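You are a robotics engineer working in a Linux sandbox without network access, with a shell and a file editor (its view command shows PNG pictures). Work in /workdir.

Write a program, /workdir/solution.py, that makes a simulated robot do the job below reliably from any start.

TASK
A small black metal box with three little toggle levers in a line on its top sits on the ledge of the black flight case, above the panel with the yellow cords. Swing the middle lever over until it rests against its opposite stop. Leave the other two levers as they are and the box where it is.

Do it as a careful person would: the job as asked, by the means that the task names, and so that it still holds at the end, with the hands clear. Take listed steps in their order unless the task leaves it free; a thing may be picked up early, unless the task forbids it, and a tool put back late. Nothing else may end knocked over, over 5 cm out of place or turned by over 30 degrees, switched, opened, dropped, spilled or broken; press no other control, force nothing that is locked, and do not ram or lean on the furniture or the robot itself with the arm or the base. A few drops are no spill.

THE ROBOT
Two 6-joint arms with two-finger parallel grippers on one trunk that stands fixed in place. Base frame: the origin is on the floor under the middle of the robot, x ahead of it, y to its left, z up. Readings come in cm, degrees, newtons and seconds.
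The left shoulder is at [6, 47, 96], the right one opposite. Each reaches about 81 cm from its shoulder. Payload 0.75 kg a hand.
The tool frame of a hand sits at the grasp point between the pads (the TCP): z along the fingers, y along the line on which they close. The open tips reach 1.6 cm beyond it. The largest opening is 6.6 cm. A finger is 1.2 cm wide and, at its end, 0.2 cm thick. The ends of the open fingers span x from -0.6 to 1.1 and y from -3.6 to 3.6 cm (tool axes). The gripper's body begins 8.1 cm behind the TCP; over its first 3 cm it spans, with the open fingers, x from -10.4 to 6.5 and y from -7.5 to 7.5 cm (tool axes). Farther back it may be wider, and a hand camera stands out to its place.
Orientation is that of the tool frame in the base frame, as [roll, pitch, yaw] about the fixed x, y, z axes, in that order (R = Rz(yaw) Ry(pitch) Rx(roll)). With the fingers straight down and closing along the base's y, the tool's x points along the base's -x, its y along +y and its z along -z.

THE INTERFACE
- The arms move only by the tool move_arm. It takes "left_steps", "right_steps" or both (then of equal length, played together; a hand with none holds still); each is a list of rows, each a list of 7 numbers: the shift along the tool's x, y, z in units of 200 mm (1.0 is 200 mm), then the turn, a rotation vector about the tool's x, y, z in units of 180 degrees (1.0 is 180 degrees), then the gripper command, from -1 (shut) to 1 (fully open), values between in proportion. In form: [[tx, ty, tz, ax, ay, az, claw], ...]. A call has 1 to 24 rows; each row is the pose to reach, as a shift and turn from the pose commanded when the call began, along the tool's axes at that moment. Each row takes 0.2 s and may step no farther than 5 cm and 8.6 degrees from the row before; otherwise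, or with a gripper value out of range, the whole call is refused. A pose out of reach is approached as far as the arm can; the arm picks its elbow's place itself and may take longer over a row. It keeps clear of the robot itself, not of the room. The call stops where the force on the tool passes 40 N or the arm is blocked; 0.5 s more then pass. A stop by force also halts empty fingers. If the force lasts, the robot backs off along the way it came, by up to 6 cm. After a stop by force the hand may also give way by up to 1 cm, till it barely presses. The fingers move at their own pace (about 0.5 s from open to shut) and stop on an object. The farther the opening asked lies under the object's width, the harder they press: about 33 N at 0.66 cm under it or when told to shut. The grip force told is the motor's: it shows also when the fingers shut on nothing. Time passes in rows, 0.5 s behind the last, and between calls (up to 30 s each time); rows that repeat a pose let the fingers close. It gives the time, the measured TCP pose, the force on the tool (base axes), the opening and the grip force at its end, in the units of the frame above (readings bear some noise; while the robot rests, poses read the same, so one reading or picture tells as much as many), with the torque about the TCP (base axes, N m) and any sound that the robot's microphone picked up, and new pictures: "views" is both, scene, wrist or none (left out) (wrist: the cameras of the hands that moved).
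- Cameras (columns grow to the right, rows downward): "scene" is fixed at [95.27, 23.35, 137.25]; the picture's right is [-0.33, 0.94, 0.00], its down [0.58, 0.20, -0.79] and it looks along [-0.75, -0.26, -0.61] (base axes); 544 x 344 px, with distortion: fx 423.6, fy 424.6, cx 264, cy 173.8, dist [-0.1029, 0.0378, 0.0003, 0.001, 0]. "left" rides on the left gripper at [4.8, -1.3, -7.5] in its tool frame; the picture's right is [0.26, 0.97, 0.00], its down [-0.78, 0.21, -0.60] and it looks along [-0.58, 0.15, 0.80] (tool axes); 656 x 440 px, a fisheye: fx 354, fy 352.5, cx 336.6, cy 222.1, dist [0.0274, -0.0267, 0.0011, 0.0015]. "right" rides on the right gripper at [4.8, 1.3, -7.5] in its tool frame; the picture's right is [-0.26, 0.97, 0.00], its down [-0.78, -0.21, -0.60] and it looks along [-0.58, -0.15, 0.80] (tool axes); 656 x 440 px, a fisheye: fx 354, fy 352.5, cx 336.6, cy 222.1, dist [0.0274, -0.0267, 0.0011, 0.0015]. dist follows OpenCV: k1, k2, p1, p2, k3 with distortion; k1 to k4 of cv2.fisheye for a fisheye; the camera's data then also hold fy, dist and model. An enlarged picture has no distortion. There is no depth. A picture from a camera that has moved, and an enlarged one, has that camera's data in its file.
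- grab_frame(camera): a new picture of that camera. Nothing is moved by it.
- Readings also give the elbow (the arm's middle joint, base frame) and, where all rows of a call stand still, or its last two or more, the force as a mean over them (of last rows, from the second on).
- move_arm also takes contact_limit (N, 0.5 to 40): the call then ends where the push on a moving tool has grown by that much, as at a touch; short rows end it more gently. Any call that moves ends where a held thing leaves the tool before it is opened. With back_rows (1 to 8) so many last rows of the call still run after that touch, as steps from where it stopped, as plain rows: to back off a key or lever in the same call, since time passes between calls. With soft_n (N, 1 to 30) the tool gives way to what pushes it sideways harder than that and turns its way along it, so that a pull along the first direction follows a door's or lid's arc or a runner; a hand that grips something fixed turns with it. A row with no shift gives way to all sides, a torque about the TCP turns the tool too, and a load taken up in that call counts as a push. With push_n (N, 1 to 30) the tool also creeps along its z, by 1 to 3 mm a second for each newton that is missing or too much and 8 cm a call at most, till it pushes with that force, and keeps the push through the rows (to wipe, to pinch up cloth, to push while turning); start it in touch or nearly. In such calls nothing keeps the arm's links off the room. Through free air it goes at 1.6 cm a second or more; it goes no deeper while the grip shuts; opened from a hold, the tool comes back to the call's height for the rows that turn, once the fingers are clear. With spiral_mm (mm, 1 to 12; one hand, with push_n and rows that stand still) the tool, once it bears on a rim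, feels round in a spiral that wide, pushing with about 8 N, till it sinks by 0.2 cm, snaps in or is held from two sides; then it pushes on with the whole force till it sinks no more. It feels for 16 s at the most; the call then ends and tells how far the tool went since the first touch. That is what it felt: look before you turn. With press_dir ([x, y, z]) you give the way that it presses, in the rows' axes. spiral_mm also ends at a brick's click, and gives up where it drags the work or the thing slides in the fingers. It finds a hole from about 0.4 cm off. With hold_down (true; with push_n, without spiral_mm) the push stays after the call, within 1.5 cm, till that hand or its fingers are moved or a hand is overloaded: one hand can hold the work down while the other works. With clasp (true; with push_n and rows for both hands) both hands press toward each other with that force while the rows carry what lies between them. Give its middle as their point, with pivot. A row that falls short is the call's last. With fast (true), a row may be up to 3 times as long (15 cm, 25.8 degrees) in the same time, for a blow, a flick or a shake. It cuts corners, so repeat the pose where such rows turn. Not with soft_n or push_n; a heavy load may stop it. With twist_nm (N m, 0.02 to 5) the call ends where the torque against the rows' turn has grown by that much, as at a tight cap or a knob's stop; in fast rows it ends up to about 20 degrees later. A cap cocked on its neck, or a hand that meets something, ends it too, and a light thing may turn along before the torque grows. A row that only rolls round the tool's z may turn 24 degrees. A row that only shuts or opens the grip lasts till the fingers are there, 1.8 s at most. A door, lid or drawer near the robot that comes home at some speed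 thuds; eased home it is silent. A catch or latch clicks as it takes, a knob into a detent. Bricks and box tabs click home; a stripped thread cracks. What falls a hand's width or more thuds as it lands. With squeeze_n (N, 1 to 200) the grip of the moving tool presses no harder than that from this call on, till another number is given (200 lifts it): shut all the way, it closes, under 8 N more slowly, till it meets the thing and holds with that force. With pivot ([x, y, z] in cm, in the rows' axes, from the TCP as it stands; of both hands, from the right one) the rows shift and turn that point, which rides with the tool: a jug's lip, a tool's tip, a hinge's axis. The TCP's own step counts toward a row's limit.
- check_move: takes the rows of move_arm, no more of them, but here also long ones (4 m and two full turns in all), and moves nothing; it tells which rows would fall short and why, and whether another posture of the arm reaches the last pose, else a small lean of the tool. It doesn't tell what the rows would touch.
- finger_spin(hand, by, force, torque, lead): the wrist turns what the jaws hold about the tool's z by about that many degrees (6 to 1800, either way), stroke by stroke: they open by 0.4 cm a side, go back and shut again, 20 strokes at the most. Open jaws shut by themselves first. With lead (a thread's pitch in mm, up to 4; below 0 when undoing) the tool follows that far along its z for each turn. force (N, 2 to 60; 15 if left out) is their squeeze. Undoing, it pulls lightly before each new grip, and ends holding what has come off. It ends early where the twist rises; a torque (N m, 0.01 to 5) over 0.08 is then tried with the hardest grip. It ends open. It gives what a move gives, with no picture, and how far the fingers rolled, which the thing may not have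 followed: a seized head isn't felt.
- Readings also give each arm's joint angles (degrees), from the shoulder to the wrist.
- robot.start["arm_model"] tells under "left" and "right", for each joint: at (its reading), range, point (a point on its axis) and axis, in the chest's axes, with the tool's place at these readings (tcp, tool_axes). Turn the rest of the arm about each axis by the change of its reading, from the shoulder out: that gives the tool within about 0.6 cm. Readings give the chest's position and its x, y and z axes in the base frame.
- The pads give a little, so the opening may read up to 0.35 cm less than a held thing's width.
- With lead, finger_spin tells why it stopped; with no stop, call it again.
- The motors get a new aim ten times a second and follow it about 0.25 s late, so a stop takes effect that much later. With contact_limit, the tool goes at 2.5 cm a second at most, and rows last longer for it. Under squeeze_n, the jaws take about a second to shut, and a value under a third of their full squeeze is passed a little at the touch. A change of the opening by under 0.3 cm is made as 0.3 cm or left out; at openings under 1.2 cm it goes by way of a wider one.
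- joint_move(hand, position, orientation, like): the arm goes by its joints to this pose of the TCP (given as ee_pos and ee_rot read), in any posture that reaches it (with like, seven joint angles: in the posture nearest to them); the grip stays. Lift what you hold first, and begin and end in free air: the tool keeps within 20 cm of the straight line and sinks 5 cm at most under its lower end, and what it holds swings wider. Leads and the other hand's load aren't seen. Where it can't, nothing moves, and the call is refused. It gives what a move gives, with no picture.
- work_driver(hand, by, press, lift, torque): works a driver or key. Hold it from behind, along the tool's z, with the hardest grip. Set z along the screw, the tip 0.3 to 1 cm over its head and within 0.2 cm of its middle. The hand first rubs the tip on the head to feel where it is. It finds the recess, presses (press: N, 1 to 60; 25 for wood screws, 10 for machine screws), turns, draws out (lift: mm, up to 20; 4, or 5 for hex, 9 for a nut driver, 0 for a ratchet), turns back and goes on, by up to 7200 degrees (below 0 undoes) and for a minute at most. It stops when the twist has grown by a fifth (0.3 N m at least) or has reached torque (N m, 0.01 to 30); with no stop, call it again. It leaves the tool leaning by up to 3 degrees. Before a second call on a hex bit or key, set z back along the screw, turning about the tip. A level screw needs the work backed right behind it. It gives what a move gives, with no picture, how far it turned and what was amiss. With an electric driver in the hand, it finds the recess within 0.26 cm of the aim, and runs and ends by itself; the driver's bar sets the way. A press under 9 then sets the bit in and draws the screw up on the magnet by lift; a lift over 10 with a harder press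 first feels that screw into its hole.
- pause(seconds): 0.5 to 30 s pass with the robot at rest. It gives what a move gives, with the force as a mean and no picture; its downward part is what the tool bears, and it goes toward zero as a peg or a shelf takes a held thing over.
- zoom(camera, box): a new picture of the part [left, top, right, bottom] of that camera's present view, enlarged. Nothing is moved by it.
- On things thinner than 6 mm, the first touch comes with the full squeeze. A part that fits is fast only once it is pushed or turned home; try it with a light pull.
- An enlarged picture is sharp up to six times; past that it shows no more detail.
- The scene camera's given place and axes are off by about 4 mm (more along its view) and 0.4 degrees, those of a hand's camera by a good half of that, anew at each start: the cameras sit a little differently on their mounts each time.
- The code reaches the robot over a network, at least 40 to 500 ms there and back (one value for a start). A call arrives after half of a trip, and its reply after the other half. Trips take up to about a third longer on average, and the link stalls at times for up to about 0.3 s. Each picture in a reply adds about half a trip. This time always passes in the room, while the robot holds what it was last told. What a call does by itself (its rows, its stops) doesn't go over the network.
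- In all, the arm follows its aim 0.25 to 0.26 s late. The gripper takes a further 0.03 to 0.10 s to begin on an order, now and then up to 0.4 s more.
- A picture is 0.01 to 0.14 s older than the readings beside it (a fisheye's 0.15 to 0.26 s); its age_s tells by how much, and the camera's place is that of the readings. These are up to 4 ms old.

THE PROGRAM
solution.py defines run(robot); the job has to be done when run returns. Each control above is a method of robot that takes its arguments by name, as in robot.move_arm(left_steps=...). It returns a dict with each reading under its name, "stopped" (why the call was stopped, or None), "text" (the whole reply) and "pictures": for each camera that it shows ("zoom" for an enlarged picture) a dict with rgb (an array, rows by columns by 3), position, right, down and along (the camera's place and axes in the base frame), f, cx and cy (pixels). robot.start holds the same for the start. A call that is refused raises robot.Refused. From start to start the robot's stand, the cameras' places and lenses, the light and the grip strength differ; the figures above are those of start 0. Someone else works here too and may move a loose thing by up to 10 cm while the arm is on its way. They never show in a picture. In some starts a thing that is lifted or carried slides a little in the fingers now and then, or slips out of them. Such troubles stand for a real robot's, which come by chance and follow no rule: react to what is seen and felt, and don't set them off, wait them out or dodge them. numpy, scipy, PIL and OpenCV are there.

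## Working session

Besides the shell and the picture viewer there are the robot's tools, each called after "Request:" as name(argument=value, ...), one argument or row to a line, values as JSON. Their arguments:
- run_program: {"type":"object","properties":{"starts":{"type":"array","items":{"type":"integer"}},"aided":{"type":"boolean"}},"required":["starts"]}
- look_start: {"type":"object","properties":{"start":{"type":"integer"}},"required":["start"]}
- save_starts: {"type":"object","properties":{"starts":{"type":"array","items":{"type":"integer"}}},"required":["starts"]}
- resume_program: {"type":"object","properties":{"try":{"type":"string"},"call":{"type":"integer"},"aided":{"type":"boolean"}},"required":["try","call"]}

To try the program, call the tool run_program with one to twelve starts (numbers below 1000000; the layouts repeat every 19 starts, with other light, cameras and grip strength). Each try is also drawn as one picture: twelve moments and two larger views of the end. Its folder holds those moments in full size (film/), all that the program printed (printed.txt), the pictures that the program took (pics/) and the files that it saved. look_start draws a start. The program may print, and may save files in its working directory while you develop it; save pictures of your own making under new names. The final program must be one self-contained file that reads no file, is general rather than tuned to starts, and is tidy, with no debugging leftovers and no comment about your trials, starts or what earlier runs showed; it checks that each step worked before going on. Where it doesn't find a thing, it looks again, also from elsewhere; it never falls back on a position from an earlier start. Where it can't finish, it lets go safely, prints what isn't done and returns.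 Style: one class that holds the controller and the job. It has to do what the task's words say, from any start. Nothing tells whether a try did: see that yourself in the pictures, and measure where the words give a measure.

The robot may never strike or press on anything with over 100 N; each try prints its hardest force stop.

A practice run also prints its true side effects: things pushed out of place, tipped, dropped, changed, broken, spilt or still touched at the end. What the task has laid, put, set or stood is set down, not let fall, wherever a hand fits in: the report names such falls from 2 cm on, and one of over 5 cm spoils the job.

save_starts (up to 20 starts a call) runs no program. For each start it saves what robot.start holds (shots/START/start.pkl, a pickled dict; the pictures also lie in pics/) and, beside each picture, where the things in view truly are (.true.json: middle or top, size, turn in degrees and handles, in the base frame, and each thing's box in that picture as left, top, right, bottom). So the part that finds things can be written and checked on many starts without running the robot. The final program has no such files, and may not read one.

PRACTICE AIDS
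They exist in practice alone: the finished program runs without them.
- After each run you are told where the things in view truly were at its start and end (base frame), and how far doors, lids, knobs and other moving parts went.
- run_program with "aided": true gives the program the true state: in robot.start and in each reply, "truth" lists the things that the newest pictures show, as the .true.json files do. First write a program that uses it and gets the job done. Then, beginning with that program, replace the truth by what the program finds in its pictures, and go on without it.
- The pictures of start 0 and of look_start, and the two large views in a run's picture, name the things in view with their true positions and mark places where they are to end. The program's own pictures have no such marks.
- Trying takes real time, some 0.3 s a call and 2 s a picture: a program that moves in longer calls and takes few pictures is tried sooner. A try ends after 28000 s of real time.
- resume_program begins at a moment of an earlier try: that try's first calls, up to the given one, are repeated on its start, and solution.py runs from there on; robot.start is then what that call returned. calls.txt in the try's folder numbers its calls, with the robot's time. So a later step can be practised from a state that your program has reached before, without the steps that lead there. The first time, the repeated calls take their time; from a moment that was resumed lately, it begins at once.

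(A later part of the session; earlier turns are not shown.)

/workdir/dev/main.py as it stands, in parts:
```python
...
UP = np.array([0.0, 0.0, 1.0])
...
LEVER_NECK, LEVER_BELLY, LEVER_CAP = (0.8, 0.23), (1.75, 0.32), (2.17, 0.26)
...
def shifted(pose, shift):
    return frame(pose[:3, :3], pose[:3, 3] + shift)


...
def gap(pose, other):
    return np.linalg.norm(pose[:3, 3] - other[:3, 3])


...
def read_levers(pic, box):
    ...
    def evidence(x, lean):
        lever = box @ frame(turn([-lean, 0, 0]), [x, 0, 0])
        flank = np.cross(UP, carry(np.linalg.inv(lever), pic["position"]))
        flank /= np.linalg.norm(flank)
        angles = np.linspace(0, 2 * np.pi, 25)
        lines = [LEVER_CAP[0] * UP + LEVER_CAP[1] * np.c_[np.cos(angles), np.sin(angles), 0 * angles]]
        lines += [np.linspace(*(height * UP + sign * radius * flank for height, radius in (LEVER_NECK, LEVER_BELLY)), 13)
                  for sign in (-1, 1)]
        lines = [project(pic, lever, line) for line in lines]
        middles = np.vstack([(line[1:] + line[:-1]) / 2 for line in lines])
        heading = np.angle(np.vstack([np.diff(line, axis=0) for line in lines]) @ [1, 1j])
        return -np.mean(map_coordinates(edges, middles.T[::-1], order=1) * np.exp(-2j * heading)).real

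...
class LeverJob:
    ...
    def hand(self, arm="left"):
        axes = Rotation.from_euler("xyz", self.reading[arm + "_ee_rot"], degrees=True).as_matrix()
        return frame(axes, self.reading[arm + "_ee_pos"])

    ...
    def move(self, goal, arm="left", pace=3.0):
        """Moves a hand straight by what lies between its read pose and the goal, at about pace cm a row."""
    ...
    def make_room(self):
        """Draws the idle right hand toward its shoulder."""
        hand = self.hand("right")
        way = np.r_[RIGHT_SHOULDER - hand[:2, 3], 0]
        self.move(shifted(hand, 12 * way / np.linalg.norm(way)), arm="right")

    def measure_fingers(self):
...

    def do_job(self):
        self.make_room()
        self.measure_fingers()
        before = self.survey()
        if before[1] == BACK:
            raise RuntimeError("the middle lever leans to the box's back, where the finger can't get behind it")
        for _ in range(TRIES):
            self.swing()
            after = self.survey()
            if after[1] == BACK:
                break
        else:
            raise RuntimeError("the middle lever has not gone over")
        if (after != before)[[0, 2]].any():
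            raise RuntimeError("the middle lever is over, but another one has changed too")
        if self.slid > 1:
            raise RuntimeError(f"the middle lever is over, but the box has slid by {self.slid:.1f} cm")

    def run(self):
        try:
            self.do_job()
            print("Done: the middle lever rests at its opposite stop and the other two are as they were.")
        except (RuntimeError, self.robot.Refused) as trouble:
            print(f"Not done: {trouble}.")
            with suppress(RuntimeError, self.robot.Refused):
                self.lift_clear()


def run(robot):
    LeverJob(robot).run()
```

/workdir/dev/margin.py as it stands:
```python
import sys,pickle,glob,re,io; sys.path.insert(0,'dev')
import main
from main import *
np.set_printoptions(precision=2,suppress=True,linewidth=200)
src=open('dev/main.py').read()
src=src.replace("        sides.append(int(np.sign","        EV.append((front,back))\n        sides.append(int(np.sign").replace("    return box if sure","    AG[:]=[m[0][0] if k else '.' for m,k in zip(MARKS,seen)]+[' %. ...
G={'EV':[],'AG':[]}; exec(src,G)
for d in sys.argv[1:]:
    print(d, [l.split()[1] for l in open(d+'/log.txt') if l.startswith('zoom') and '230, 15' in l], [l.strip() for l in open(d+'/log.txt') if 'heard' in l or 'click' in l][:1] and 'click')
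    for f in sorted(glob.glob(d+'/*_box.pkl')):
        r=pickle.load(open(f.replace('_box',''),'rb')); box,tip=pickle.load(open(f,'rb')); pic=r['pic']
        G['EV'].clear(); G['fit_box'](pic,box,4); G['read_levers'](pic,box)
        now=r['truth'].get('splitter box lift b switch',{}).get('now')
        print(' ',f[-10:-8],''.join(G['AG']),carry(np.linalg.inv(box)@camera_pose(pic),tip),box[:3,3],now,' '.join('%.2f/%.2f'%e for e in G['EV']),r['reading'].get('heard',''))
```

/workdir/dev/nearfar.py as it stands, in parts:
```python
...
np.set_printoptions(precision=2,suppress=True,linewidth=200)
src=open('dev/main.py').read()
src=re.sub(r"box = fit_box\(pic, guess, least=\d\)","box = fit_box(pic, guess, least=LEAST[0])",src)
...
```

Request:
run_program(
  starts=[100,101,102,103,104,105],
)

```text
start 100: the program ran to its end; ended at 50 s after 35 calls; force stops 0; side effects: none; picture: runs/011_start100/film.png
truly, at the start (base frame, cm): splitter box lift b switch middle [54.8, 0.8, 79.9], turned to -0.0 degrees (shut 0.0, open 44.0); valve compressor power switch middle [57.1, -6.9, 102.8], turned to 44.0 degrees (shut 0.0, open 44.0); headphone amp power switch middle [57.4, -6.5, 93.7], turned to 44.0 degrees (shut 0.0, open 44.0); valve compressor bypass switch middle [61.7, -2.3, 101.8], turned to -0.0 degrees (shut 0.0, open 44.0); splitter box lift c switch middle [52.1, -1.9, 79.9], turned to -0.0 degrees (shut 0.0, open 44.0); valve compressor make up knob middle [67.2, 2.8, 102.3], turned to -0.0 degrees (shut 0.0, open 270.0); splitter box middle [55.5, -0.3, 76.8], turned -135.0 degrees; splitter box lift a switch middle [57.4, 3.4, 79.8], turned to -0.0 degrees (shut 0.0, open 44.0); splitter cord middle [49.4, -7.8, 68.8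]; equaliser treble knob middle [64.4, -0.1, 80.8], turned to 135.0 degrees (shut 0.0, open 270.0); yellow link cord middle [69.3, -34.9, 101.9]; valve compressor attack knob middle [72.5, 8.1, 102.3], turned to -0.0 degrees (shut 0.0, open 270.0); headphone amp source knob middle [71.8, 7.4, 92.6], turned to -0.0 degrees (shut 0.0, open 120.0); yellow patch cord plug middle [50.6, 6.0, 67.5], turned -135.0 degrees
truly, at the end (base frame, cm): splitter box lift b switch middle [55.5, 0.0, 79.9], turned to 43.9 degrees (shut 0.0, open 44.0); splitter box lift a switch middle [57.4, 3.4, 79.8], turned to -0.0 degrees (shut 0.0, open 44.0); splitter box lift c switch middle [52.1, -1.9, 79.9], turned to -0.0 degrees (shut 0.0, open 44.0); headphone amp power switch middle [57.4, -6.5, 93.7], turned to 44.0 degrees (shut 0.0, open 44.0); splitter box middle [55.5, -0.3, 76.8], turned -135.0 degrees; valve compressor bypass switch middle [61.7, -2.3, 101.8], turned to -0.0 degrees (shut 0.0, open 44.0); valve compressor make up knob middle [67.2, 2.8, 102.3], turned to -0.0 degrees (shut 0.0, open 270.0); equaliser treble knob middle [64.4, -0.1, 80.8], turned to 135.0 degrees (shut 0.0, open 270.0); valve compressor power switch middle [57.1, -6.9, 102.8], turned to 44.0 degrees (shut 0.0, open 44.0); headphone amp source knob middle [71.8, 7.4, 92.6], turned to -0.0 degrees (shut 0.0, open 120.0); equaliser power switch middle [57.4, -6.5, 80.5], turned to 44.0 degrees (shut 0.0, open 44.0); equaliser high mid knob middle [70.4, 5.9, 80.8], turned to 135.0 degrees (shut 0.0, open 270.0); yellow patch cord plug middle [50.6, 6.0, 67.5], turned -135.0 degrees; valve compressor attack knob middle [72.5, 8.1, 102.3], turned to -0.0 degrees (shut 0.0, open 270.0); headphone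 amp level knob middle [77.5, 13.0, 92.6], turned to -0.0 degrees (shut 0.0, open 270.0); yellow patch cord plug middle [50.6, 6.0, 63.8], turned -135.0 degrees
truly, parts that move: splitter box lift b switch turns from 0 (shut) to 44 (open) degrees: -0 at the start, -0 to 43.9 on the way, 43.9 at the end; valve compressor power switch turns from 0 (shut) to 44 (open) degrees: 44 at the start, 44 to 44 on the way, 44 at the end; headphone amp power switch turns from 0 (shut) to 44 (open) degrees: 44 at the start, 44 to 44 on the way, 44 at the end; valve compressor bypass switch turns from 0 (shut) to 44 (open) degrees: -0 at the start, -0 to -0 on the way, -0 at the end; splitter box lift c switch turns from 0 (shut) to 44 (open) degrees: -0 at the start, -0 to -0 on the way, -0 at the end; valve compressor make up knob turns from 0 (shut) to 270 (open) degrees: -0 at the start, -0 to -0 on the way, -0 at the end; splitter box lift a switch turns from 0 (shut) to 44 (open) degrees: -0 at the start, -0 to -0 on the way, -0 at the end; equaliser treble knob turns from 0 (shut) to 270 (open) degrees: 135 at the start, 135 to 135 on the way, 135 at the end
Done: the middle lever rests at its opposite stop and the other two are as they were.
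pics 19 Fmax 26

start 101: the program ran to its end; ended at 46 s after 35 calls; force stops 0; side effects: none; picture: runs/011_start101/film.png
truly, at the start (base frame, cm): valve compressor power switch middle [60.6, -3.3, 102.8], turned to 44.0 degrees (shut 0.0, open 44.0); headphone amp power switch middle [61.0, -3.0, 93.7], turned to 44.0 degrees (shut 0.0, open 44.0); valve compressor bypass switch middle [65.2, 1.3, 101.8], turned to -0.0 degrees (shut 0.0, open 44.0); valve compressor make up knob middle [70.8, 6.3, 102.3], turned to -0.0 degrees (shut 0.0, open 270.0); equaliser power switch middle [61.0, -3.0, 80.5], turned to 44.0 degrees (shut 0.0, open 44.0); splitter box middle [59.1, 3.2, 76.8], turned -135.0 degrees
truly, at the end (base frame, cm): splitter box lift b switch middle [59.0, 3.6, 79.9], turned to 43.9 degrees (shut 0.0, open 44.0); splitter box lift a switch middle [61.0, 7.0, 79.8], turned to -0.0 degrees (shut 0.0, open 44.0); splitter box lift c switch middle [55.6, 1.6, 79.9], turned to -0.0 degrees (shut 0.0, open 44.0); headphone amp power switch middle [61.0, -3.0, 93.7], turned to 44.0 degrees (shut 0.0, open 44.0); valve compressor bypass switch middle [65.2, 1.3, 101.8], turned to -0.0 degrees (shut 0.0, open 44.0); valve compressor make up knob middle [70.8, 6.3, 102.3], turned to -0.0 degrees (shut 0.0, open 270.0); splitter box middle [59.1, 3.2, 76.8], turned -135.0 degrees; valve compressor power switch middle [60.6, -3.3, 102.8], turned to 44.0 degrees (shut 0.0, open 44.0); headphone amp source knob middle [75.4, 10.9, 92.6], turned to -0.0 degrees (shut 0.0, open 120.0); equaliser treble knob middle [68.0, 3.5, 80.8], turned to 135.0 degrees (shut 0.0, open 270.0); equaliser power switch middle [61.0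, -3.0, 80.5], turned to 44.0 degrees (shut 0.0, open 44.0); valve compressor attack knob middle [76.1, 11.6, 102.3], turned to -0.0 degrees (shut 0.0, open 270.0); equaliser high mid knob middle [74.0, 9.5, 80.8], turned to 135.0 degrees (shut 0.0, open 270.0); yellow patch cord plug middle [54.1, 9.5, 67.5], turned -135.0 degrees; headphone amp level knob middle [81.0, 16.5, 92.6], turned to -0.0 degrees (shut 0.0, open 270.0); valve compressor ratio knob middle [81.0, 16.5, 102.3], turned to -0.0 degrees (shut 0.0, open 120.0)
truly, parts that move: valve compressor power switch turns from 0 (shut) to 44 (open) degrees: 44 at the start, 44 to 44 on the way, 44 at the end; headphone amp power switch turns from 0 (shut) to 44 (open) degrees: 44 at the start, 44 to 44 on the way, 44 at the end; valve compressor bypass switch turns from 0 (shut) to 44 (open) degrees: -0 at the start, -0 to -0 on the way, -0 at the end; valve compressor make up knob turns from 0 (shut) to 270 (open) degrees: -0 at the start, -0 to -0 on the way, -0 at the end; equaliser power switch turns from 0 (shut) to 44 (open) degrees: 44 at the start, 44 to 44 on the way, 44 at the end; splitter box lift a switch turns from 0 (shut) to 44 (open) degrees: -0 at the start, -0 to -0 on the way, -0 at the end; valve compressor attack knob turns from 0 (shut) to 270 (open) degrees: -0 at the start, -0 to -0 on the way, -0 at the end; headphone amp source knob turns from 0 (shut) to 120 (open) degrees: -0 at the start, -0 to -0 on the way, -0 at the end
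Done: the middle lever rests at its opposite stop and the other two are as they were.
pics 19 Fmax 28

start 102: the program ran to its end; ended at 41 s after 35 calls; force stops 0; side effects: none; picture: runs/011_start102/film.png
truly, at the start (base frame, cm): valve compressor power switch middle [53.5, -10.4, 102.8], turned to 44.0 degrees (shut 0.0, open 44.0); valve compressor bypass switch middle [58.1, -5.8, 101.8], turned to -0.0 degrees (shut 0.0, open 44.0); headphone amp power switch middle [53.9, -10.1, 93.7], turned to 44.0 degrees (shut 0.0, open 44.0); valve compressor make up knob middle [63.7, -0.8, 102.3], turned to -0.0 degrees (shut 0.0, open 270.0); valve compressor attack knob middle [69.0, 4.5, 102.3], turned to -0.0 degrees (shut 0.0, open 270.0); splitter box middle [52.0, -3.9, 76.8], turned -135.0 degrees; headphone amp source knob middle [68.3, 3.8, 92.6], turned to -0.0 degrees (shut 0.0, open 120.0); equaliser treble knob middle [60.9, -3.6, 80.8], turned to 135.0 degrees (shut 0.0, open 270.0); yellow patch cord plug middle [47.1, 2.4, 67.5], turned -135.0 degrees; valve compressor ratio knob middle [74.0, 9.5, 102.3], turned to -0.0 degrees (shut 0.0, open 120.0); equaliser high mid knob middle [66.9, 2.4, 80.8], turned to 135.0 degrees (shut 0.0, open 270.0); headphone amp level knob middle [74.0, 9.5, 92.6], turned to -0.0 degrees (shut 0.0, open 270.0); yellow patch cord plug middle [47.1, 2.4, 63.8], turned -135.0 degrees; splitter cord middle [45.9, -11.4, 68.8]; yellow patch cord middle [40.8, 7.8, 60.3]
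truly, at the end (base frame, cm): splitter box lift b switch middle [52.0, -3.5, 79.9], turned to 43.9 degrees (shut 0.0, open 44.0); splitter box lift a switch middle [53.9, -0.1, 79.8], turned to -0.0 degrees (shut 0.0, open 44.0); splitter box lift c switch middle [48.5, -5.5, 79.9], turned to -0.0 degrees (shut 0.0, open 44.0); headphone amp power switch middle [53.9, -10.1, 93.7], turned to 44.0 degrees (shut 0.0, open 44.0); valve compressor bypass switch middle [58.1, -5.8, 101.8], turned to -0.0 degrees (shut 0.0, open 44.0); splitter box middle [52.0, -3.9, 76.8], turned -135.0 degrees; valve compressor make up knob middle [63.7, -0.8, 102.3], turned to -0.0 degrees (shut 0.0, open 270.0); valve compressor power switch middle [53.5, -10.4, 102.8], turned to 44.0 degrees (shut 0.0, open 44.0); headphone amp source knob middle [68.3, 3.8, 92.6], turned to -0.0 degrees (shut 0.0, open 120.0); equaliser treble knob middle [60.9, -3.6, 80.8], turned to 135.0 degrees (shut 0.0, open 270.0); equaliser power switch middle [53.9, -10.1, 80.5], turned to 44.0 degrees (shut 0.0, open 44.0); valve compressor attack knob middle [69.0, 4.5, 102.3], turned to -0.0 degrees (shut 0.0, open 270.0); equaliser high mid knob middle [66.9, 2.4, 80.8], turned to 135.0 degrees (shut 0.0, open 270.0); yellow patch cord plug middle [47.1, 2.4, 67.5], turned -135.0 degrees; headphone amp level knob middle [74.0, 9.5, 92.6], turned to -0.0 degrees (shut 0.0, open 270.0); valve compressor ratio knob middle [74.0, 9.5, 102.3], turned to -0.0 degrees (shut 0.0, open 120.0)
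truly, parts that move: valve compressor power switch turns from 0 (shut) to 44 (open) degrees: 44 at the start, 44 to 44 on the way, 44 at the end; valve compressor bypass switch turns from 0 (shut) to 44 (open) degrees: -0 at the start, -0 to -0 on the way, -0 at the end; headphone amp power switch turns from 0 (shut) to 44 (open) degrees: 44 at the start, 44 to 44 on the way, 44 at the end; valve compressor make up knob turns from 0 (shut) to 270 (open) degrees: -0 at the start, -0 to -0 on the way, -0 at the end; valve compressor attack knob turns from 0 (shut) to 270 (open) degrees: -0 at the start, -0 to -0 on the way, -0 at the end; headphone amp source knob turns from 0 (shut) to 120 (open) degrees: -0 at the start, -0 to -0 on the way, -0 at the end; equaliser treble knob turns from 0 (shut) to 270 (open) degrees: 135 at the start, 135 to 135 on the way, 135 at the end; valve compressor ratio knob turns from 0 (shut) to 120 (open) degrees: -0 at the start, -0 to -0 on the way, -0 at the end
Done: the middle lever rests at its opposite stop and the other two are as they were.
pics 18 Fmax 29

start 103: the program ran to its end; ended at 54 s after 33 calls; force stops 0; side effects: none; picture: runs/011_start103/film.png
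truly, at the start (base frame, cm): splitter box lift b switch middle [54.8, 0.8, 79.9], turned to -0.0 degrees (shut 0.0, open 44.0); valve compressor power switch middle [57.1, -6.9, 102.8], turned to 44.0 degrees (shut 0.0, open 44.0); headphone amp power switch middle [57.4, -6.5, 93.7], turned to 44.0 degrees (shut 0.0, open 44.0); valve compressor bypass switch middle [61.7, -2.3, 101.8], turned to -0.0 degrees (shut 0.0, open 44.0); splitter box lift c switch middle [52.1, -1.9, 79.9], turned to -0.0 degrees (shut 0.0, open 44.0); equaliser power switch middle [57.4, -6.5, 80.5], turned to 44.0 degrees (shut 0.0, open 44.0); splitter box middle [55.5, -0.3, 76.8], turned -135.0 degrees; splitter box lift a switch middle [57.4, 3.4, 79.8], turned to -0.0 degrees (shut 0.0, open 44.0); splitter cord middle [49.4, -7.8, 68.8]; valve compressor make up knob middle [67.2, 2.8, 102.3], turned to -0.0 degrees (shut 0.0, open 270.0); equaliser treble knob middle [64.4, -0.1, 80.8], turned to 135.0 degrees (shut 0.0, open 270.0); valve compressor attack knob middle [72.5, 8.1, 102.3], turned to -0.0 degrees (shut 0.0, open 270.0); yellow patch cord plug middle [50.6, 6.0, 67.5], turned -135.0 degrees; yellow link cord middle [69.3, -34.9, 101.9]; headphone amp source knob middle [71.8, 7.4, 92.6], turned to -0.0 degrees (shut 0.0, open 120.0)
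truly, at the end (base frame, cm): splitter box lift b switch middle [55.5, 0.0, 79.9], turned to 43.9 degrees (shut 0.0, open 44.0); splitter box lift a switch middle [57.4, 3.4, 79.8], turned to -0.0 degrees (shut 0.0, open 44.0); splitter box lift c switch middle [52.1, -1.9, 79.9], turned to -0.0 degrees (shut 0.0, open 44.0); valve compressor bypass switch middle [61.7, -2.3, 101.8], turned to -0.0 degrees (shut 0.0, open 44.0); splitter box middle [55.5, -0.3, 76.8], turned -135.0 degrees; valve compressor make up knob middle [67.2, 2.8, 102.3], turned to -0.0 degrees (shut 0.0, open 270.0); valve compressor power switch middle [57.1, -6.9, 102.8], turned to 44.0 degrees (shut 0.0, open 44.0); headphone amp source knob middle [71.8, 7.4, 92.6], turned to -0.0 degrees (shut 0.0, open 120.0); equaliser treble knob middle [64.4, -0.1, 80.8], turned to 135.0 degrees (shut 0.0, open 270.0); equaliser power switch middle [57.4, -6.5, 80.5], turned to 44.0 degrees (shut 0.0, open 44.0); equaliser high mid knob middle [70.4, 5.9, 80.8], turned to 135.0 degrees (shut 0.0, open 270.0); valve compressor attack knob middle [72.5, 8.1, 102.3], turned to -0.0 degrees (shut 0.0, open 270.0); yellow patch cord plug middle [50.6, 6.0, 67.5], turned -135.0 degrees; headphone amp level knob middle [77.5, 13.0, 92.6], turned to -0.0 degrees (shut 0.0, open 270.0); valve compressor ratio knob middle [77.5, 13.0, 102.3], turned to -0.0 degrees (shut 0.0, open 120.0); yellow patch cord plug middle [50.6, 6.0, 63.8], turned -135.0 degrees
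truly, parts that move: splitter box lift b switch turns from 0 (shut) to 44 (open) degrees: -0 at the start, -0 to 43.9 on the way, 43.9 at the end; valve compressor power switch turns from 0 (shut) to 44 (open) degrees: 44 at the start, 44 to 44 on the way, 44 at the end; headphone amp power switch turns from 0 (shut) to 44 (open) degrees: 44 at the start, 44 to 44 on the way, 44 at the end; valve compressor bypass switch turns from 0 (shut) to 44 (open) degrees: -0 at the start, -0 to -0 on the way, -0 at the end; splitter box lift c switch turns from 0 (shut) to 44 (open) degrees: -0 at the start, -0 to -0 on the way, -0 at the end; equaliser power switch turns from 0 (shut) to 44 (open) degrees: 44 at the start, 44 to 44 on the way, 44 at the end; splitter box lift a switch turns from 0 (shut) to 44 (open) degrees: -0 at the start, -0 to -0 on the way, -0 at the end; valve compressor make up knob turns from 0 (shut) to 270 (open) degrees: -0 at the start, -0 to -0 on the way, -0 at the end
Done: the middle lever rests at its opposite stop and the other two are as they were.
pics 17 Fmax 29

start 104: the program ran to its end; ended at 46 s after 39 calls; force stops 0; side effects: none; picture: runs/011_start104/film.png
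truly, at the start (base frame, cm): splitter box lift b switch middle [58.3, 4.3, 79.9], turned to -0.0 degrees (shut 0.0, open 44.0); valve compressor power switch middle [60.6, -3.3, 102.8], turned to 44.0 degrees (shut 0.0, open 44.0); headphone amp power switch middle [61.0, -3.0, 93.7], turned to 44.0 degrees (shut 0.0, open 44.0); valve compressor bypass switch middle [65.2, 1.3, 101.8], turned to -0.0 degrees (shut 0.0, open 44.0); splitter box lift c switch middle [55.6, 1.6, 79.9], turned to -0.0 degrees (shut 0.0, open 44.0); splitter box lift a switch middle [61.0, 7.0, 79.8], turned to -0.0 degrees (shut 0.0, open 44.0); valve compressor make up knob middle [70.8, 6.3, 102.3], turned to -0.0 degrees (shut 0.0, open 270.0); splitter box middle [59.1, 3.2, 76.8], turned -135.0 degrees; yellow patch cord plug middle [54.1, 9.5, 67.5], turned -135.0 degrees; valve compressor attack knob middle [76.1, 11.6, 102.3], turned to -0.0 degrees (shut 0.0, open 270.0); equaliser treble knob middle [68.0, 3.5, 80.8], turned to 135.0 degrees (shut 0.0, open 270.0)
truly, at the end (base frame, cm): splitter box lift b switch middle [59.0, 3.6, 79.9], turned to 43.9 degrees (shut 0.0, open 44.0); splitter box lift a switch middle [61.0, 7.0, 79.8], turned to -0.0 degrees (shut 0.0, open 44.0); splitter box lift c switch middle [55.6, 1.6, 79.9], turned to -0.0 degrees (shut 0.0, open 44.0); headphone amp power switch middle [61.0, -3.0, 93.7], turned to 44.0 degrees (shut 0.0, open 44.0); valve compressor bypass switch middle [65.2, 1.3, 101.8], turned to -0.0 degrees (shut 0.0, open 44.0); valve compressor make up knob middle [70.8, 6.3, 102.3], turned to -0.0 degrees (shut 0.0, open 270.0); splitter box middle [59.1, 3.2, 76.8], turned -135.0 degrees; valve compressor power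 switch middle [60.6, -3.3, 102.8], turned to 44.0 degrees (shut 0.0, open 44.0); headphone amp source knob middle [75.4, 10.9, 92.6], turned to -0.0 degrees (shut 0.0, open 120.0); equaliser treble knob middle [68.0, 3.5, 80.8], turned to 135.0 degrees (shut 0.0, open 270.0); equaliser power switch middle [61.0, -3.0, 80.5], turned to 44.0 degrees (shut 0.0, open 44.0); valve compressor attack knob middle [76.1, 11.6, 102.3], turned to -0.0 degrees (shut 0.0, open 270.0); equaliser high mid knob middle [74.0, 9.5, 80.8], turned to 135.0 degrees (shut 0.0, open 270.0); yellow patch cord plug middle [54.1, 9.5, 67.5], turned -135.0 degrees; headphone amp level knob middle [81.0, 16.6, 92.6], turned to -0.0 degrees (shut 0.0, open 270.0); valve compressor ratio knob middle [81.0, 16.6, 102.3], turned to -0.0 degrees (shut 0.0, open 120.0)
truly, parts that move: splitter box lift b switch turns from 0 (shut) to 44 (open) degrees: -0 at the start, -0 to 43.9 on the way, 43.9 at the end; valve compressor power switch turns from 0 (shut) to 44 (open) degrees: 44 at the start, 44 to 44 on the way, 44 at the end; headphone amp power switch turns from 0 (shut) to 44 (open) degrees: 44 at the start, 44 to 44 on the way, 44 at the end; valve compressor bypass switch turns from 0 (shut) to 44 (open) degrees: -0 at the start, -0 to -0 on the way, -0 at the end; splitter box lift c switch turns from 0 (shut) to 44 (open) degrees: -0 at the start, -0 to -0 on the way, -0 at the end; splitter box lift a switch turns from 0 (shut) to 44 (open) degrees: -0 at the start, -0 to -0 on the way, -0 at the end; valve compressor make up knob turns from 0 (shut) to 270 (open) degrees: -0 at the start, -0 to -0 on the way, -0 at the end; valve compressor attack knob turns from 0 (shut) to 270 (open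) degrees: -0 at the start, -0 to -0 on the way, -0 at the end
Done: the middle lever rests at its opposite stop and the other two are as they were.
pics 22 Fmax 29

start 105: the program ran to its end; ended at 46 s after 35 calls; force stops 0; side effects: none; picture: runs/011_start105/film.png
truly, at the start (base frame, cm): valve compressor power switch middle [53.5, -10.4, 102.8], turned to 44.0 degrees (shut 0.0, open 44.0); headphone amp power switch middle [53.9, -10.1, 93.7], turned to 44.0 degrees (shut 0.0, open 44.0); valve compressor bypass switch middle [58.1, -5.8, 101.8], turned to -0.0 degrees (shut 0.0, open 44.0); equaliser power switch middle [53.9, -10.1, 80.5], turned to 44.0 degrees (shut 0.0, open 44.0); splitter box lift a switch middle [53.9, -0.1, 79.8], turned to -0.0 degrees (shut 0.0, open 44.0); valve compressor make up knob middle [63.7, -0.8, 102.3], turned to -0.0 degrees (shut 0.0, open 270.0); splitter box middle [52.0, -3.9, 76.8], turned -135.0 degrees; yellow link cord middle [65.8, -38.4, 101.9]; splitter cord middle [45.9, -11.4, 68.8]; equaliser treble knob middle [60.9, -3.6, 80.8], turned to 135.0 degrees (shut 0.0, open 270.0); valve compressor attack knob middle [69.0, 4.5, 102.3], turned to -0.0 degrees (shut 0.0, open 270.0); headphone amp source knob middle [68.3, 3.8, 92.6], turned to -0.0 degrees (shut 0.0, open 120.0); yellow patch cord plug middle [47.1, 2.4, 67.5], turned -135.0 degrees; valve compressor ratio knob middle [74.0, 9.5, 102.3], turned to -0.0 degrees (shut 0.0, open 120.0); yellow patch cord plug middle [47.1, 2.4, 63.8], turned -135.0 degrees; equaliser high mid knob middle [66.9, 2.4, 80.8], turned to 135.0 degrees (shut 0.0, open 270.0)
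truly, at the end (base frame, cm): splitter box lift b switch middle [52.0, -3.5, 79.9], turned to 43.9 degrees (shut 0.0, open 44.0); splitter box lift a switch middle [53.9, -0.1, 79.8], turned to -0.0 degrees (shut 0.0, open 44.0); splitter box lift c switch middle [48.5, -5.5, 79.9], turned to -0.0 degrees (shut 0.0, open 44.0); headphone amp power switch middle [53.9, -10.1, 93.7], turned to 44.0 degrees (shut 0.0, open 44.0); splitter box middle [52.0, -3.9, 76.8], turned -135.0 degrees; valve compressor bypass switch middle [58.1, -5.8, 101.8], turned to -0.0 degrees (shut 0.0, open 44.0); valve compressor make up knob middle [63.7, -0.8, 102.3], turned to -0.0 degrees (shut 0.0, open 270.0); valve compressor power switch middle [53.5, -10.4, 102.8], turned to 44.0 degrees (shut 0.0, open 44.0); equaliser treble knob middle [60.9, -3.6, 80.8], turned to 135.0 degrees (shut 0.0, open 270.0); headphone amp source knob middle [68.3, 3.8, 92.6], turned to -0.0 degrees (shut 0.0, open 120.0); equaliser power switch middle [53.9, -10.1, 80.5], turned to 44.0 degrees (shut 0.0, open 44.0); equaliser high mid knob middle [66.9, 2.4, 80.8], turned to 135.0 degrees (shut 0.0, open 270.0); yellow patch cord plug middle [47.1, 2.4, 67.5], turned -135.0 degrees; valve compressor attack knob middle [69.0, 4.5, 102.3], turned to -0.0 degrees (shut 0.0, open 270.0); headphone amp level knob middle [74.0, 9.5, 92.6], turned to -0.0 degrees (shut 0.0, open 270.0); yellow patch cord plug middle [47.1, 2.4, 63.8], turned -135.0 degrees
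truly, parts that move: valve compressor power switch turns from 0 (shut) to 44 (open) degrees: 44 at the start, 44 to 44 on the way, 44 at the end; headphone amp power switch turns from 0 (shut) to 44 (open) degrees: 44 at the start, 44 to 44 on the way, 44 at the end; valve compressor bypass switch turns from 0 (shut) to 44 (open) degrees: -0 at the start, -0 to -0 on the way, -0 at the end; equaliser power switch turns from 0 (shut) to 44 (open) degrees: 44 at the start, 44 to 44 on the way, 44 at the end; splitter box lift a switch turns from 0 (shut) to 44 (open) degrees: -0 at the start, -0 to -0 on the way, -0 at the end; valve compressor make up knob turns from 0 (shut) to 270 (open) degrees: -0 at the start, -0 to -0 on the way, -0 at the end; equaliser treble knob turns from 0 (shut) to 270 (open) degrees: 135 at the start, 135 to 135 on the way, 135 at the end; valve compressor attack knob turns from 0 (shut) to 270 (open) degrees: -0 at the start, -0 to -0 on the way, -0 at the end
Done: the middle lever rests at its opposite stop and the other two are as they were.
pics 19 Fmax 26
```

```bash
cd /workdir && python dev/margin.py runs/011_* | cut -c1-150
```

```text
runs/011_start100 ['1'] click
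  05 AGLBGLCG.ST 0.92 [ -2.1  -12.78  12.34] [55.38  0.91 79.99] None 0.77/-0.04 0.91/0.01 0.95/0.14 
  06 AGLBG.CG.ST 0.92 [-2.4  -7.34  7.43] [55.02  0.77 79.81] None 0.85/-0.06 0.86/-0.02 0.99/0.02 
  07 AGLBG.CG.ST 0.92 [-0.64 -5.2   4.86] [54.88  0.8  79.69] None 0.86/-0.06 0.90/0.09 0.99/0.02 
  08 AGLBG.CG.ST 0.86 [ 0.03 -3.53  3.03] [54.81  0.86 79.6 ] None 0.74/-0.02 0.91/-0.05 0.98/0.01 
  09 .GLBG..G.ST 0.86 [ 0.11 -2.26  2.18] [54.76  0.86 79.52] None 0.48/0.01 0.92/-0.05 0.93/0.00 
  10 .GLB...G.ST 0.88 [ 0.11 -1.48  1.78] [54.74  0.86 79.47] None 0.60/-0.05 0.96/-0.06 0.97/-0.02 
  11 .GLB...G.ST 0.87 [ 0.11 -1.21  1.67] [54.72  0.88 79.47] None 0.63/-0.08 0.94/0.05 0.96/-0.03 
  12 .GLB...G.ST 0.87 [ 0.05 -0.99  1.68] [54.72  0.86 79.45] None 0.73/-0.02 0.74/0.03 0.94/0.00 
  13 .GLB...G.ST 0.85 [ 0.12 -0.88  1.69] [54.74  0.84 79.45] None 0.61/-0.03 0.09/0.06 0.94/0.00 
  14 .GLB.....ST 0.86 [ 0.1  -0.51  1.85] [54.73  0.8  79.44] None 0.60/-0.04 -0.09/-0.03 0.91/-0.04 
  15 .GLB....LST 0.81 [-0.01 -0.2   1.68] [54.71  0.8  79.41] None 0.82/-0.10 -0.05/0.68 0.91/-0.04 click
  18 AGLBGLCG.ST 0.93 [ -3.9  -13.51  11.39] [55.52  1.1  80.  ] None 0.86/-0.02 0.17/0.75 0.98/0.04 
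runs/011_start101 ['1'] click
  05 AGLBGLCG.ST 0.91 [ -5.32 -13.72  12.54] [58.06  4.33 78.  ] None 0.94/-0.01 0.93/0.06 0.97/0.07 
  06 AGLBGLCG.ST 0.91 [-1.78 -7.91  7.04] [58.38  4.26 78.23] None 0.78/-0.04 0.84/0.12 0.97/0.08 
  07 AGLBG.CG.ST 0.93 [-0.6  -5.36  4.8 ] [58.49  4.21 78.3 ] None 0.79/-0.05 0.91/0.07 0.98/0.07 
  08 AGLBG.CG.ST 0.92 [ 0.06 -3.52  2.95] [58.57  4.21 78.36] None 0.74/0.02 0.93/-0.01 0.98/0.02 
  09 AGLBG.CG.ST 0.89 [ 0.13 -2.41  1.93] [58.61  4.16 78.39] None 0.68/0.01 0.94/0.08 0.98/-0.00 
  10 AGLB...G.ST 0.90 [ 0.08 -1.49  1.59] [58.67  4.18 78.41] None 0.60/-0.03 0.95/-0.01 0.97/0.01 
  11 AGLB...G.ST 0.89 [ 0.1  -1.18  1.79] [58.65  4.22 78.45] None 0.52/-0.02 0.80/0.07 0.97/-0.02 
  12 AGLB...G.ST 0.88 [ 0.1  -1.02  1.68] [58.68  4.21 78.42] None 0.52/0.01 0.75/0.06 0.97/0.00 
  13 AGLB...G.ST 0.87 [ 0.1  -0.85  1.59] [58.69  4.21 78.43] None 0.50/0.03 0.05/0.07 0.95/0.02 
  14 AGLB.....ST 0.88 [ 0.06 -0.57  1.67] [58.69  4.2  78.44] None 0.56/-0.00 0.00/0.09 0.95/0.03 
  15 AGLB.....ST 0.88 [ 0.02 -0.22  1.85] [58.69  4.19 78.45] None 0.82/-0.04 -0.02/0.67 0.70/-0.04 click
  18 AGLBGLCG.ST 0.93 [ -4.52 -12.64  12.5 ] [58.18  4.33 78.01] None 0.87/-0.04 0.27/0.71 0.97/0.05 
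runs/011_start102 ['1'] click
  05 AGLBG.CG.ST 0.91 [ -6.17 -13.04  13.32] [50.93 -4.01 78.13] None 0.90/0.05 0.90/0.01 0.97/0.05 
  06 AGLBGLCG.ST 0.90 [-2.11 -8.    6.72] [50.97 -4.31 78.35] None 0.83/-0.03 0.90/0.04 0.96/0.05 
  07 AGLBG.CG.ST 0.93 [-0.67 -5.28  4.65] [51.04 -4.34 78.42] None 0.84/-0.05 0.90/0.02 0.97/0.03 
  08 AGLBG.CG.ST 0.92 [ 0.01 -3.6   2.9 ] [51.04 -4.36 78.45] None 0.66/-0.02 0.92/0.05 0.94/0.02 
  09 AGLBG..G.ST 0.90 [ 0.14 -2.26  2.23] [51.05 -4.32 78.45] None 0.64/-0.02 0.90/-0.01 0.97/-0.02 
  10 AGLB...G.ST 0.91 [ 0.2  -1.68  1.7 ] [51.06 -4.34 78.46] None 0.62/-0.01 0.93/0.06 0.96/0.02 
  11 AGLB...G.ST 0.87 [ 0.1  -1.34  1.73] [51.07 -4.31 78.42] None 0.65/-0.03 0.92/0.02 0.96/-0.01 
  12 AGLB...G.ST 0.84 [-0.09 -1.09  1.69] [51.06 -4.3  78.44] None 0.58/-0.04 0.77/0.02 0.96/-0.01 
  13 AGLB...G.ST 0.84 [-0.09 -0.96  1.61] [51.1  -4.3  78.45] None 0.57/-0.03 0.66/0.02 0.96/-0.00 
  14 AG.B.....ST 0.88 [-0.02 -0.68  1.58] [51.1  -4.31 78.44] None 0.60/-0.02 -0.06/0.03 0.93/0.01 
  15 AGLB.....ST 0.83 [ 0.11 -0.41  1.74] [51.12 -4.26 78.44] None 0.47/0.02 0.02/0.01 0.78/0.00 
  16 AGLB.....ST 0.86 [ 0.16 -0.1   1.88] [51.14 -4.26 78.44] None 0.57/-0.04 0.01/0.69 0.63/0.01 click
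  17 AGLBGLCG.ST 0.93 [ -4.04 -12.91  12.56] [51.   -4.12 78.23] None 0.85/-0.02 0.18/0.66 0.95/0.06 
runs/011_start103 ['1'] click
  05 AGLBGLCG.ST 0.91 [ -3.12 -13.63  11.74] [55.94  0.6  79.08] None 0.84/-0.03 0.92/0.09 0.95/0.10 
  06 AGLBGLCG.ST 0.89 [-2.08 -7.57  7.21] [55.88  0.64 78.95] None 0.81/-0.02 0.86/0.15 0.97/0.05 
  07 AGLBGLCG.ST 0.89 [-0.4  -5.42  4.82] [55.9   0.61 79.  ] None 0.87/-0.01 0.91/0.04 0.98/0.08 
  08 .GLBGL.G.ST 0.85 [ 0.12 -3.47  3.07] [55.91  0.64 78.96] None 0.71/0.02 0.92/0.09 0.98/0.05 
  09 AGLBG..G.ST 0.84 [ 0.11 -2.36  2.  ] [55.94  0.64 78.96] None 0.67/0.02 0.92/-0.05 0.91/-0.00 
  10 .GLB...G.ST 0.86 [ 0.14 -1.47  1.79] [55.93  0.63 78.92] None 0.55/-0.04 0.92/0.01 0.96/-0.00 
  11 AGLB...G.ST 0.85 [-0.06 -1.29  1.74] [55.93  0.67 78.93] None 0.66/0.02 0.94/0.04 0.97/-0.01 
  12 AGLB...G.ST 0.82 [ 0.03 -1.06  1.64] [55.93  0.66 78.92] None 0.68/-0.01 0.79/0.05 0.97/-0.02 
  13 .GLB.....ST 0.85 [ 0.14 -0.85  1.69] [55.96  0.64 78.94] None 0.56/0.00 0.06/-0.06 0.96/-0.02 
  14 .GLB.....ST 0.87 [ 0.02 -0.61  1.65] [55.95  0.66 78.92] None 0.60/-0.02 -0.04/-0.01 0.96/-0.02 
  15 .GLB.....ST 0.86 [ 0.   -0.24  1.78] [55.94  0.67 78.89] None 0.74/-0.08 0.03/0.64 0.72/-0.01 click
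  16 AGLBGLCG.ST 0.91 [ -4.49 -13.17  11.87] [55.9   0.69 79.03] None 0.88/-0.03 0.19/0.69 0.97/0.03 
runs/011_start104 ['1'] click
  05 AGLBG..G.ST 0.88 [ -5.99 -12.72  13.91] [57.94  4.03 77.79] None 0.92/-0.01 0.90/-0.11 0.98/0.05 
  08 AGLBGLCG.ST 0.91 [-2.08 -8.2   6.6 ] [58.08  3.48 78.27] None 0.84/-0.03 0.94/0.10 0.97/0.12 
  09 AGLBG.CG.ST 0.90 [-0.52 -5.12  5.03] [58.2   3.46 78.36] None 0.90/-0.09 0.90/0.06 0.98/0.05 
  10 AGLBG.CG.ST 0.92 [-0.08 -3.67  2.79] [58.26  3.32 78.44] None 0.71/-0.07 0.95/0.01 0.94/0.00 
  11 AGLBG.CG.ST 0.88 [ 0.03 -2.38  1.93] [58.27  3.35 78.47] None 0.71/-0.01 0.94/-0.00 0.98/-0.02 
  12 AGLB...G.ST 0.91 [ 0.13 -1.64  1.62] [58.34  3.38 78.51] None 0.70/-0.03 0.96/-0.01 0.98/-0.01 
  13 AGLB...G.ST 0.85 [ 0.29 -1.25  1.73] [58.39  3.41 78.5 ] None 0.60/0.03 0.95/0.02 0.98/-0.01 
  14 AGLB...G.ST 0.89 [ 0.2  -1.04  1.71] [58.41  3.4  78.52] None 0.55/-0.03 0.75/0.07 0.97/-0.03 
  15 AGLB...G.ST 0.88 [ 0.05 -0.88  1.71] [58.42  3.42 78.49] None 0.62/0.01 0.10/0.08 0.95/0.01 
  16 AGLB...G.ST 0.85 [-0.08 -0.74  1.62] [58.43  3.44 78.46] None 0.65/0.02 -0.09/0.04 0.94/0.01 
  17 AGLB.....ST 0.87 [-0.1  -0.41  1.68] [58.43  3.44 78.51] None 0.74/-0.04 0.01/0.01 0.90/-0.01 
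  18 AGLB.....ST 0.88 [ 0.06 -0.11  1.85] [58.47  3.49 78.5 ] None 0.84/-0.03 -0.10/0.65 0.76/-0.03 click
  21 AGLBGLCG.ST 0.93 [ -4.37 -12.75  12.58] [57.96  3.83 77.94] None 0.85/-0.03 0.24/0.78 0.98/0.06 
runs/011_start105 ['1'] click
  05 AGLBGLCG.ST 0.93 [ -3.19 -13.84  11.96] [51.94 -2.47 78.98] None 0.82/-0.03 0.92/0.07 0.97/0.11 
  06 AGLBG.CG.ST 0.93 [-2.11 -7.36  7.21] [51.86 -2.47 78.89] None 0.82/-0.05 0.87/-0.02 0.98/0.03 
  07 AGLBG.CG.ST 0.92 [-0.41 -5.27  5.11] [51.79 -2.38 78.75] None 0.87/-0.05 0.90/0.07 0.98/0.04 
  08 AGLBG.CG.ST 0.92 [ 0.08 -3.52  3.  ] [51.85 -2.3  78.71] None 0.70/-0.00 0.92/-0.01 0.98/0.01 
  09 AGLBG.CG.ST 0.88 [ 0.21 -2.45  1.88] [51.85 -2.29 78.69] None 0.68/0.04 0.94/0.00 0.97/-0.01 
  10 AGLB...G.ST 0.90 [-0.02 -1.47  1.75] [51.81 -2.36 78.71] None 0.59/-0.02 0.94/-0.00 0.97/-0.02 
  11 AGLB...G.ST 0.88 [ 0.13 -1.29  1.67] [51.79 -2.35 78.72] None 0.54/-0.05 0.94/0.04 0.97/-0.03 
  12 AGLB...G.ST 0.90 [ 0.06 -1.07  1.66] [51.77 -2.39 78.73] None 0.70/-0.02 0.81/0.03 0.96/-0.01 
  13 AGLB...G.ST 0.89 [-0.09 -0.85  1.71] [51.78 -2.42 78.74] None 0.75/-0.01 0.13/0.06 0.95/-0.01 
  14 AGLB...G.ST 0.88 [-0.1  -0.72  1.69] [51.78 -2.43 78.75] None 0.77/0.00 -0.09/0.03 0.95/-0.01 
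  15 AGLB.....ST 0.87 [-0.06 -0.24  1.86] [51.76 -2.44 78.74] None 0.89/-0.09 -0.02/0.72 0.77/-0.03 click
  18 AGLBGLCG.ST 0.94 [ -4.24 -13.53  11.51] [52.01 -2.56 79.12] None 0.89/-0.02 0.19/0.79 0.97/0.07 
```

View /workdir/runs/011_start102/film.png

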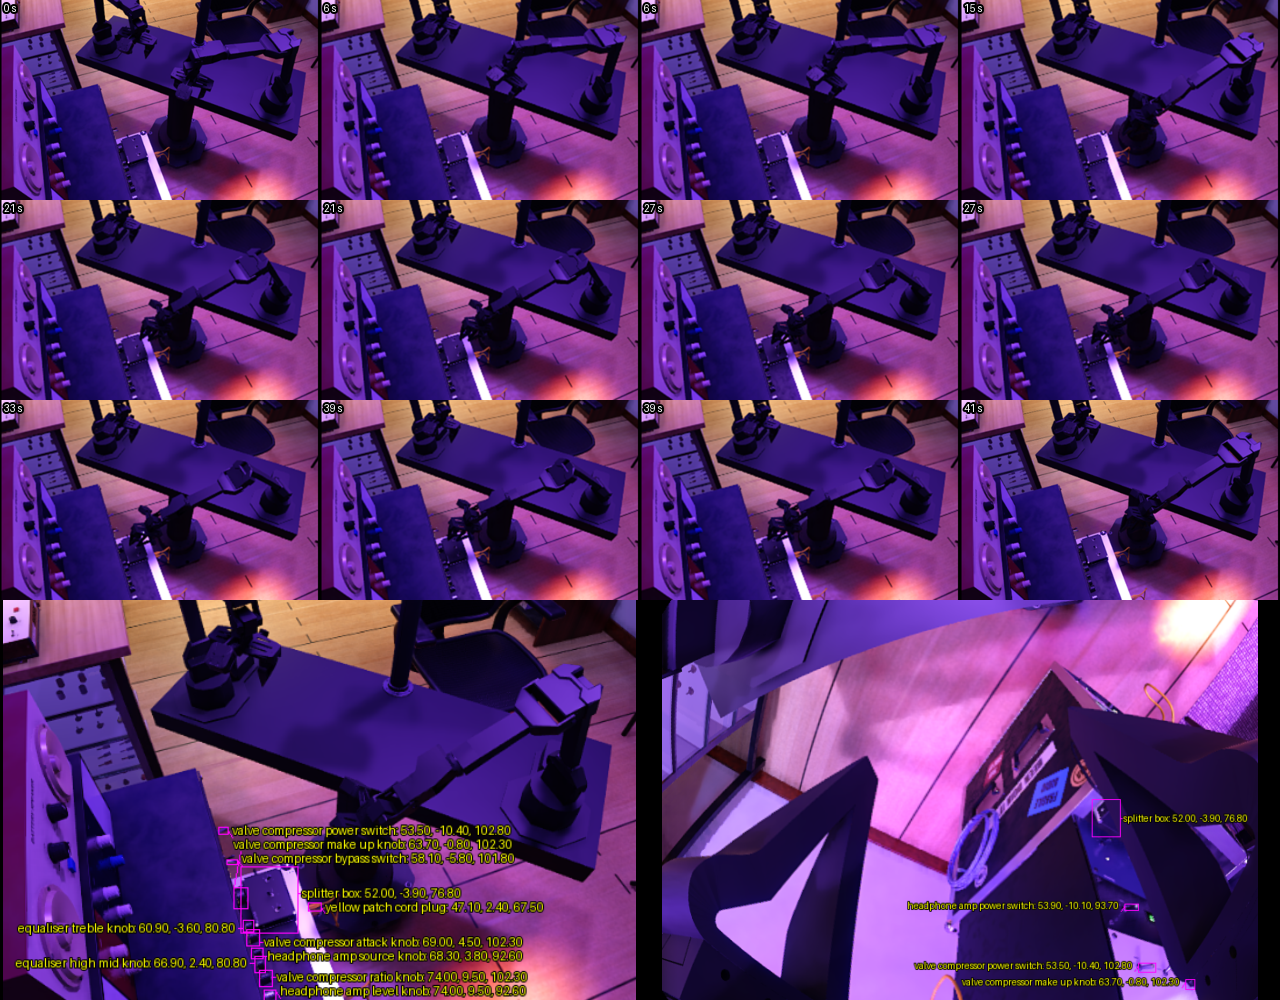

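```bash
cd /workdir && python - <<'E'
s=open('dev/main.py').read()
def rep(old,new):
    global s
    assert s.count(old)==1,old
    s=s.replace(old,new)
rep('''        self.move(shifted(hand, 12 * way / np.linalg.norm(way)), arm="right")
''','''        goal = shifted(hand, 12 * way / np.linalg.norm(way))
        self.move(goal, arm="right")
        if gap(self.hand("right"), goal) > 6:
            raise RuntimeError("the right hand could not be drawn out of the way")
''')
rep('''print(f"Not done: {trouble}.")''','''print(f"The job of swinging the middle lever over is not done: {trouble}.")''')
rep('''        lines += [np.linspace(*(height * UP + sign * radius * flank for height, radius in (LEVER_NECK, LEVER_BELLY)), 13)
                  for sign in (-1, 1)]
''','''        for sign in (-1, 1):
            neck, belly = (height * UP + sign * radius * flank for height, radius in (LEVER_NECK, LEVER_BELLY))
            lines.append(np.linspace(neck, belly, 13))
''')
rep('''    def do_job(self):
''','''    def do_job(self):
        """Notes how the levers stand, swings the middle one and checks all three from clear of the box."""
''')
rep('''    def run(self):
        try:''','''    def run(self):
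        """Does the job and tells how it went; after a failure the hand is lifted off the box."""
        try:''')
open('dev/main.py','w').write(s)
E
awk 'length>120{print FILENAME": "FNR": "length}' dev/main.py; python -m pyflakes dev/main.py 2>&1 | head; python - <<'E'
import ast,re
s=open('/workdir/dev/main.py').read(); t=ast.parse(s)
names=[n.name for n in ast.walk(t) if isinstance(n,(ast.FunctionDef,ast.ClassDef))]
names+=[x.id for n in t.body if isinstance(n,ast.Assign) for x in ast.walk(n.targets[0]) if isinstance(x,ast.Name)]
names+=[a.asname or a.name for n in t.body if isinstance(n,(ast.Import,ast.ImportFrom)) for a in n.names]
print('used only once:',[n for n in names if len(re.findall(r'\b'+n+r'\b',s))<2], 'lines',s.count('\n'))
E
cp dev/main.py solution.py; python -c "import solution"; grep -n "open(\|pickle\|truth" solution.py; md5sum solution.py
```

```text
python3.13: No module named pyflakes
used only once: ['__init__'] lines 471
d7639fecfdfdc7c91781b84d6dc7b8f8  solution.py
```

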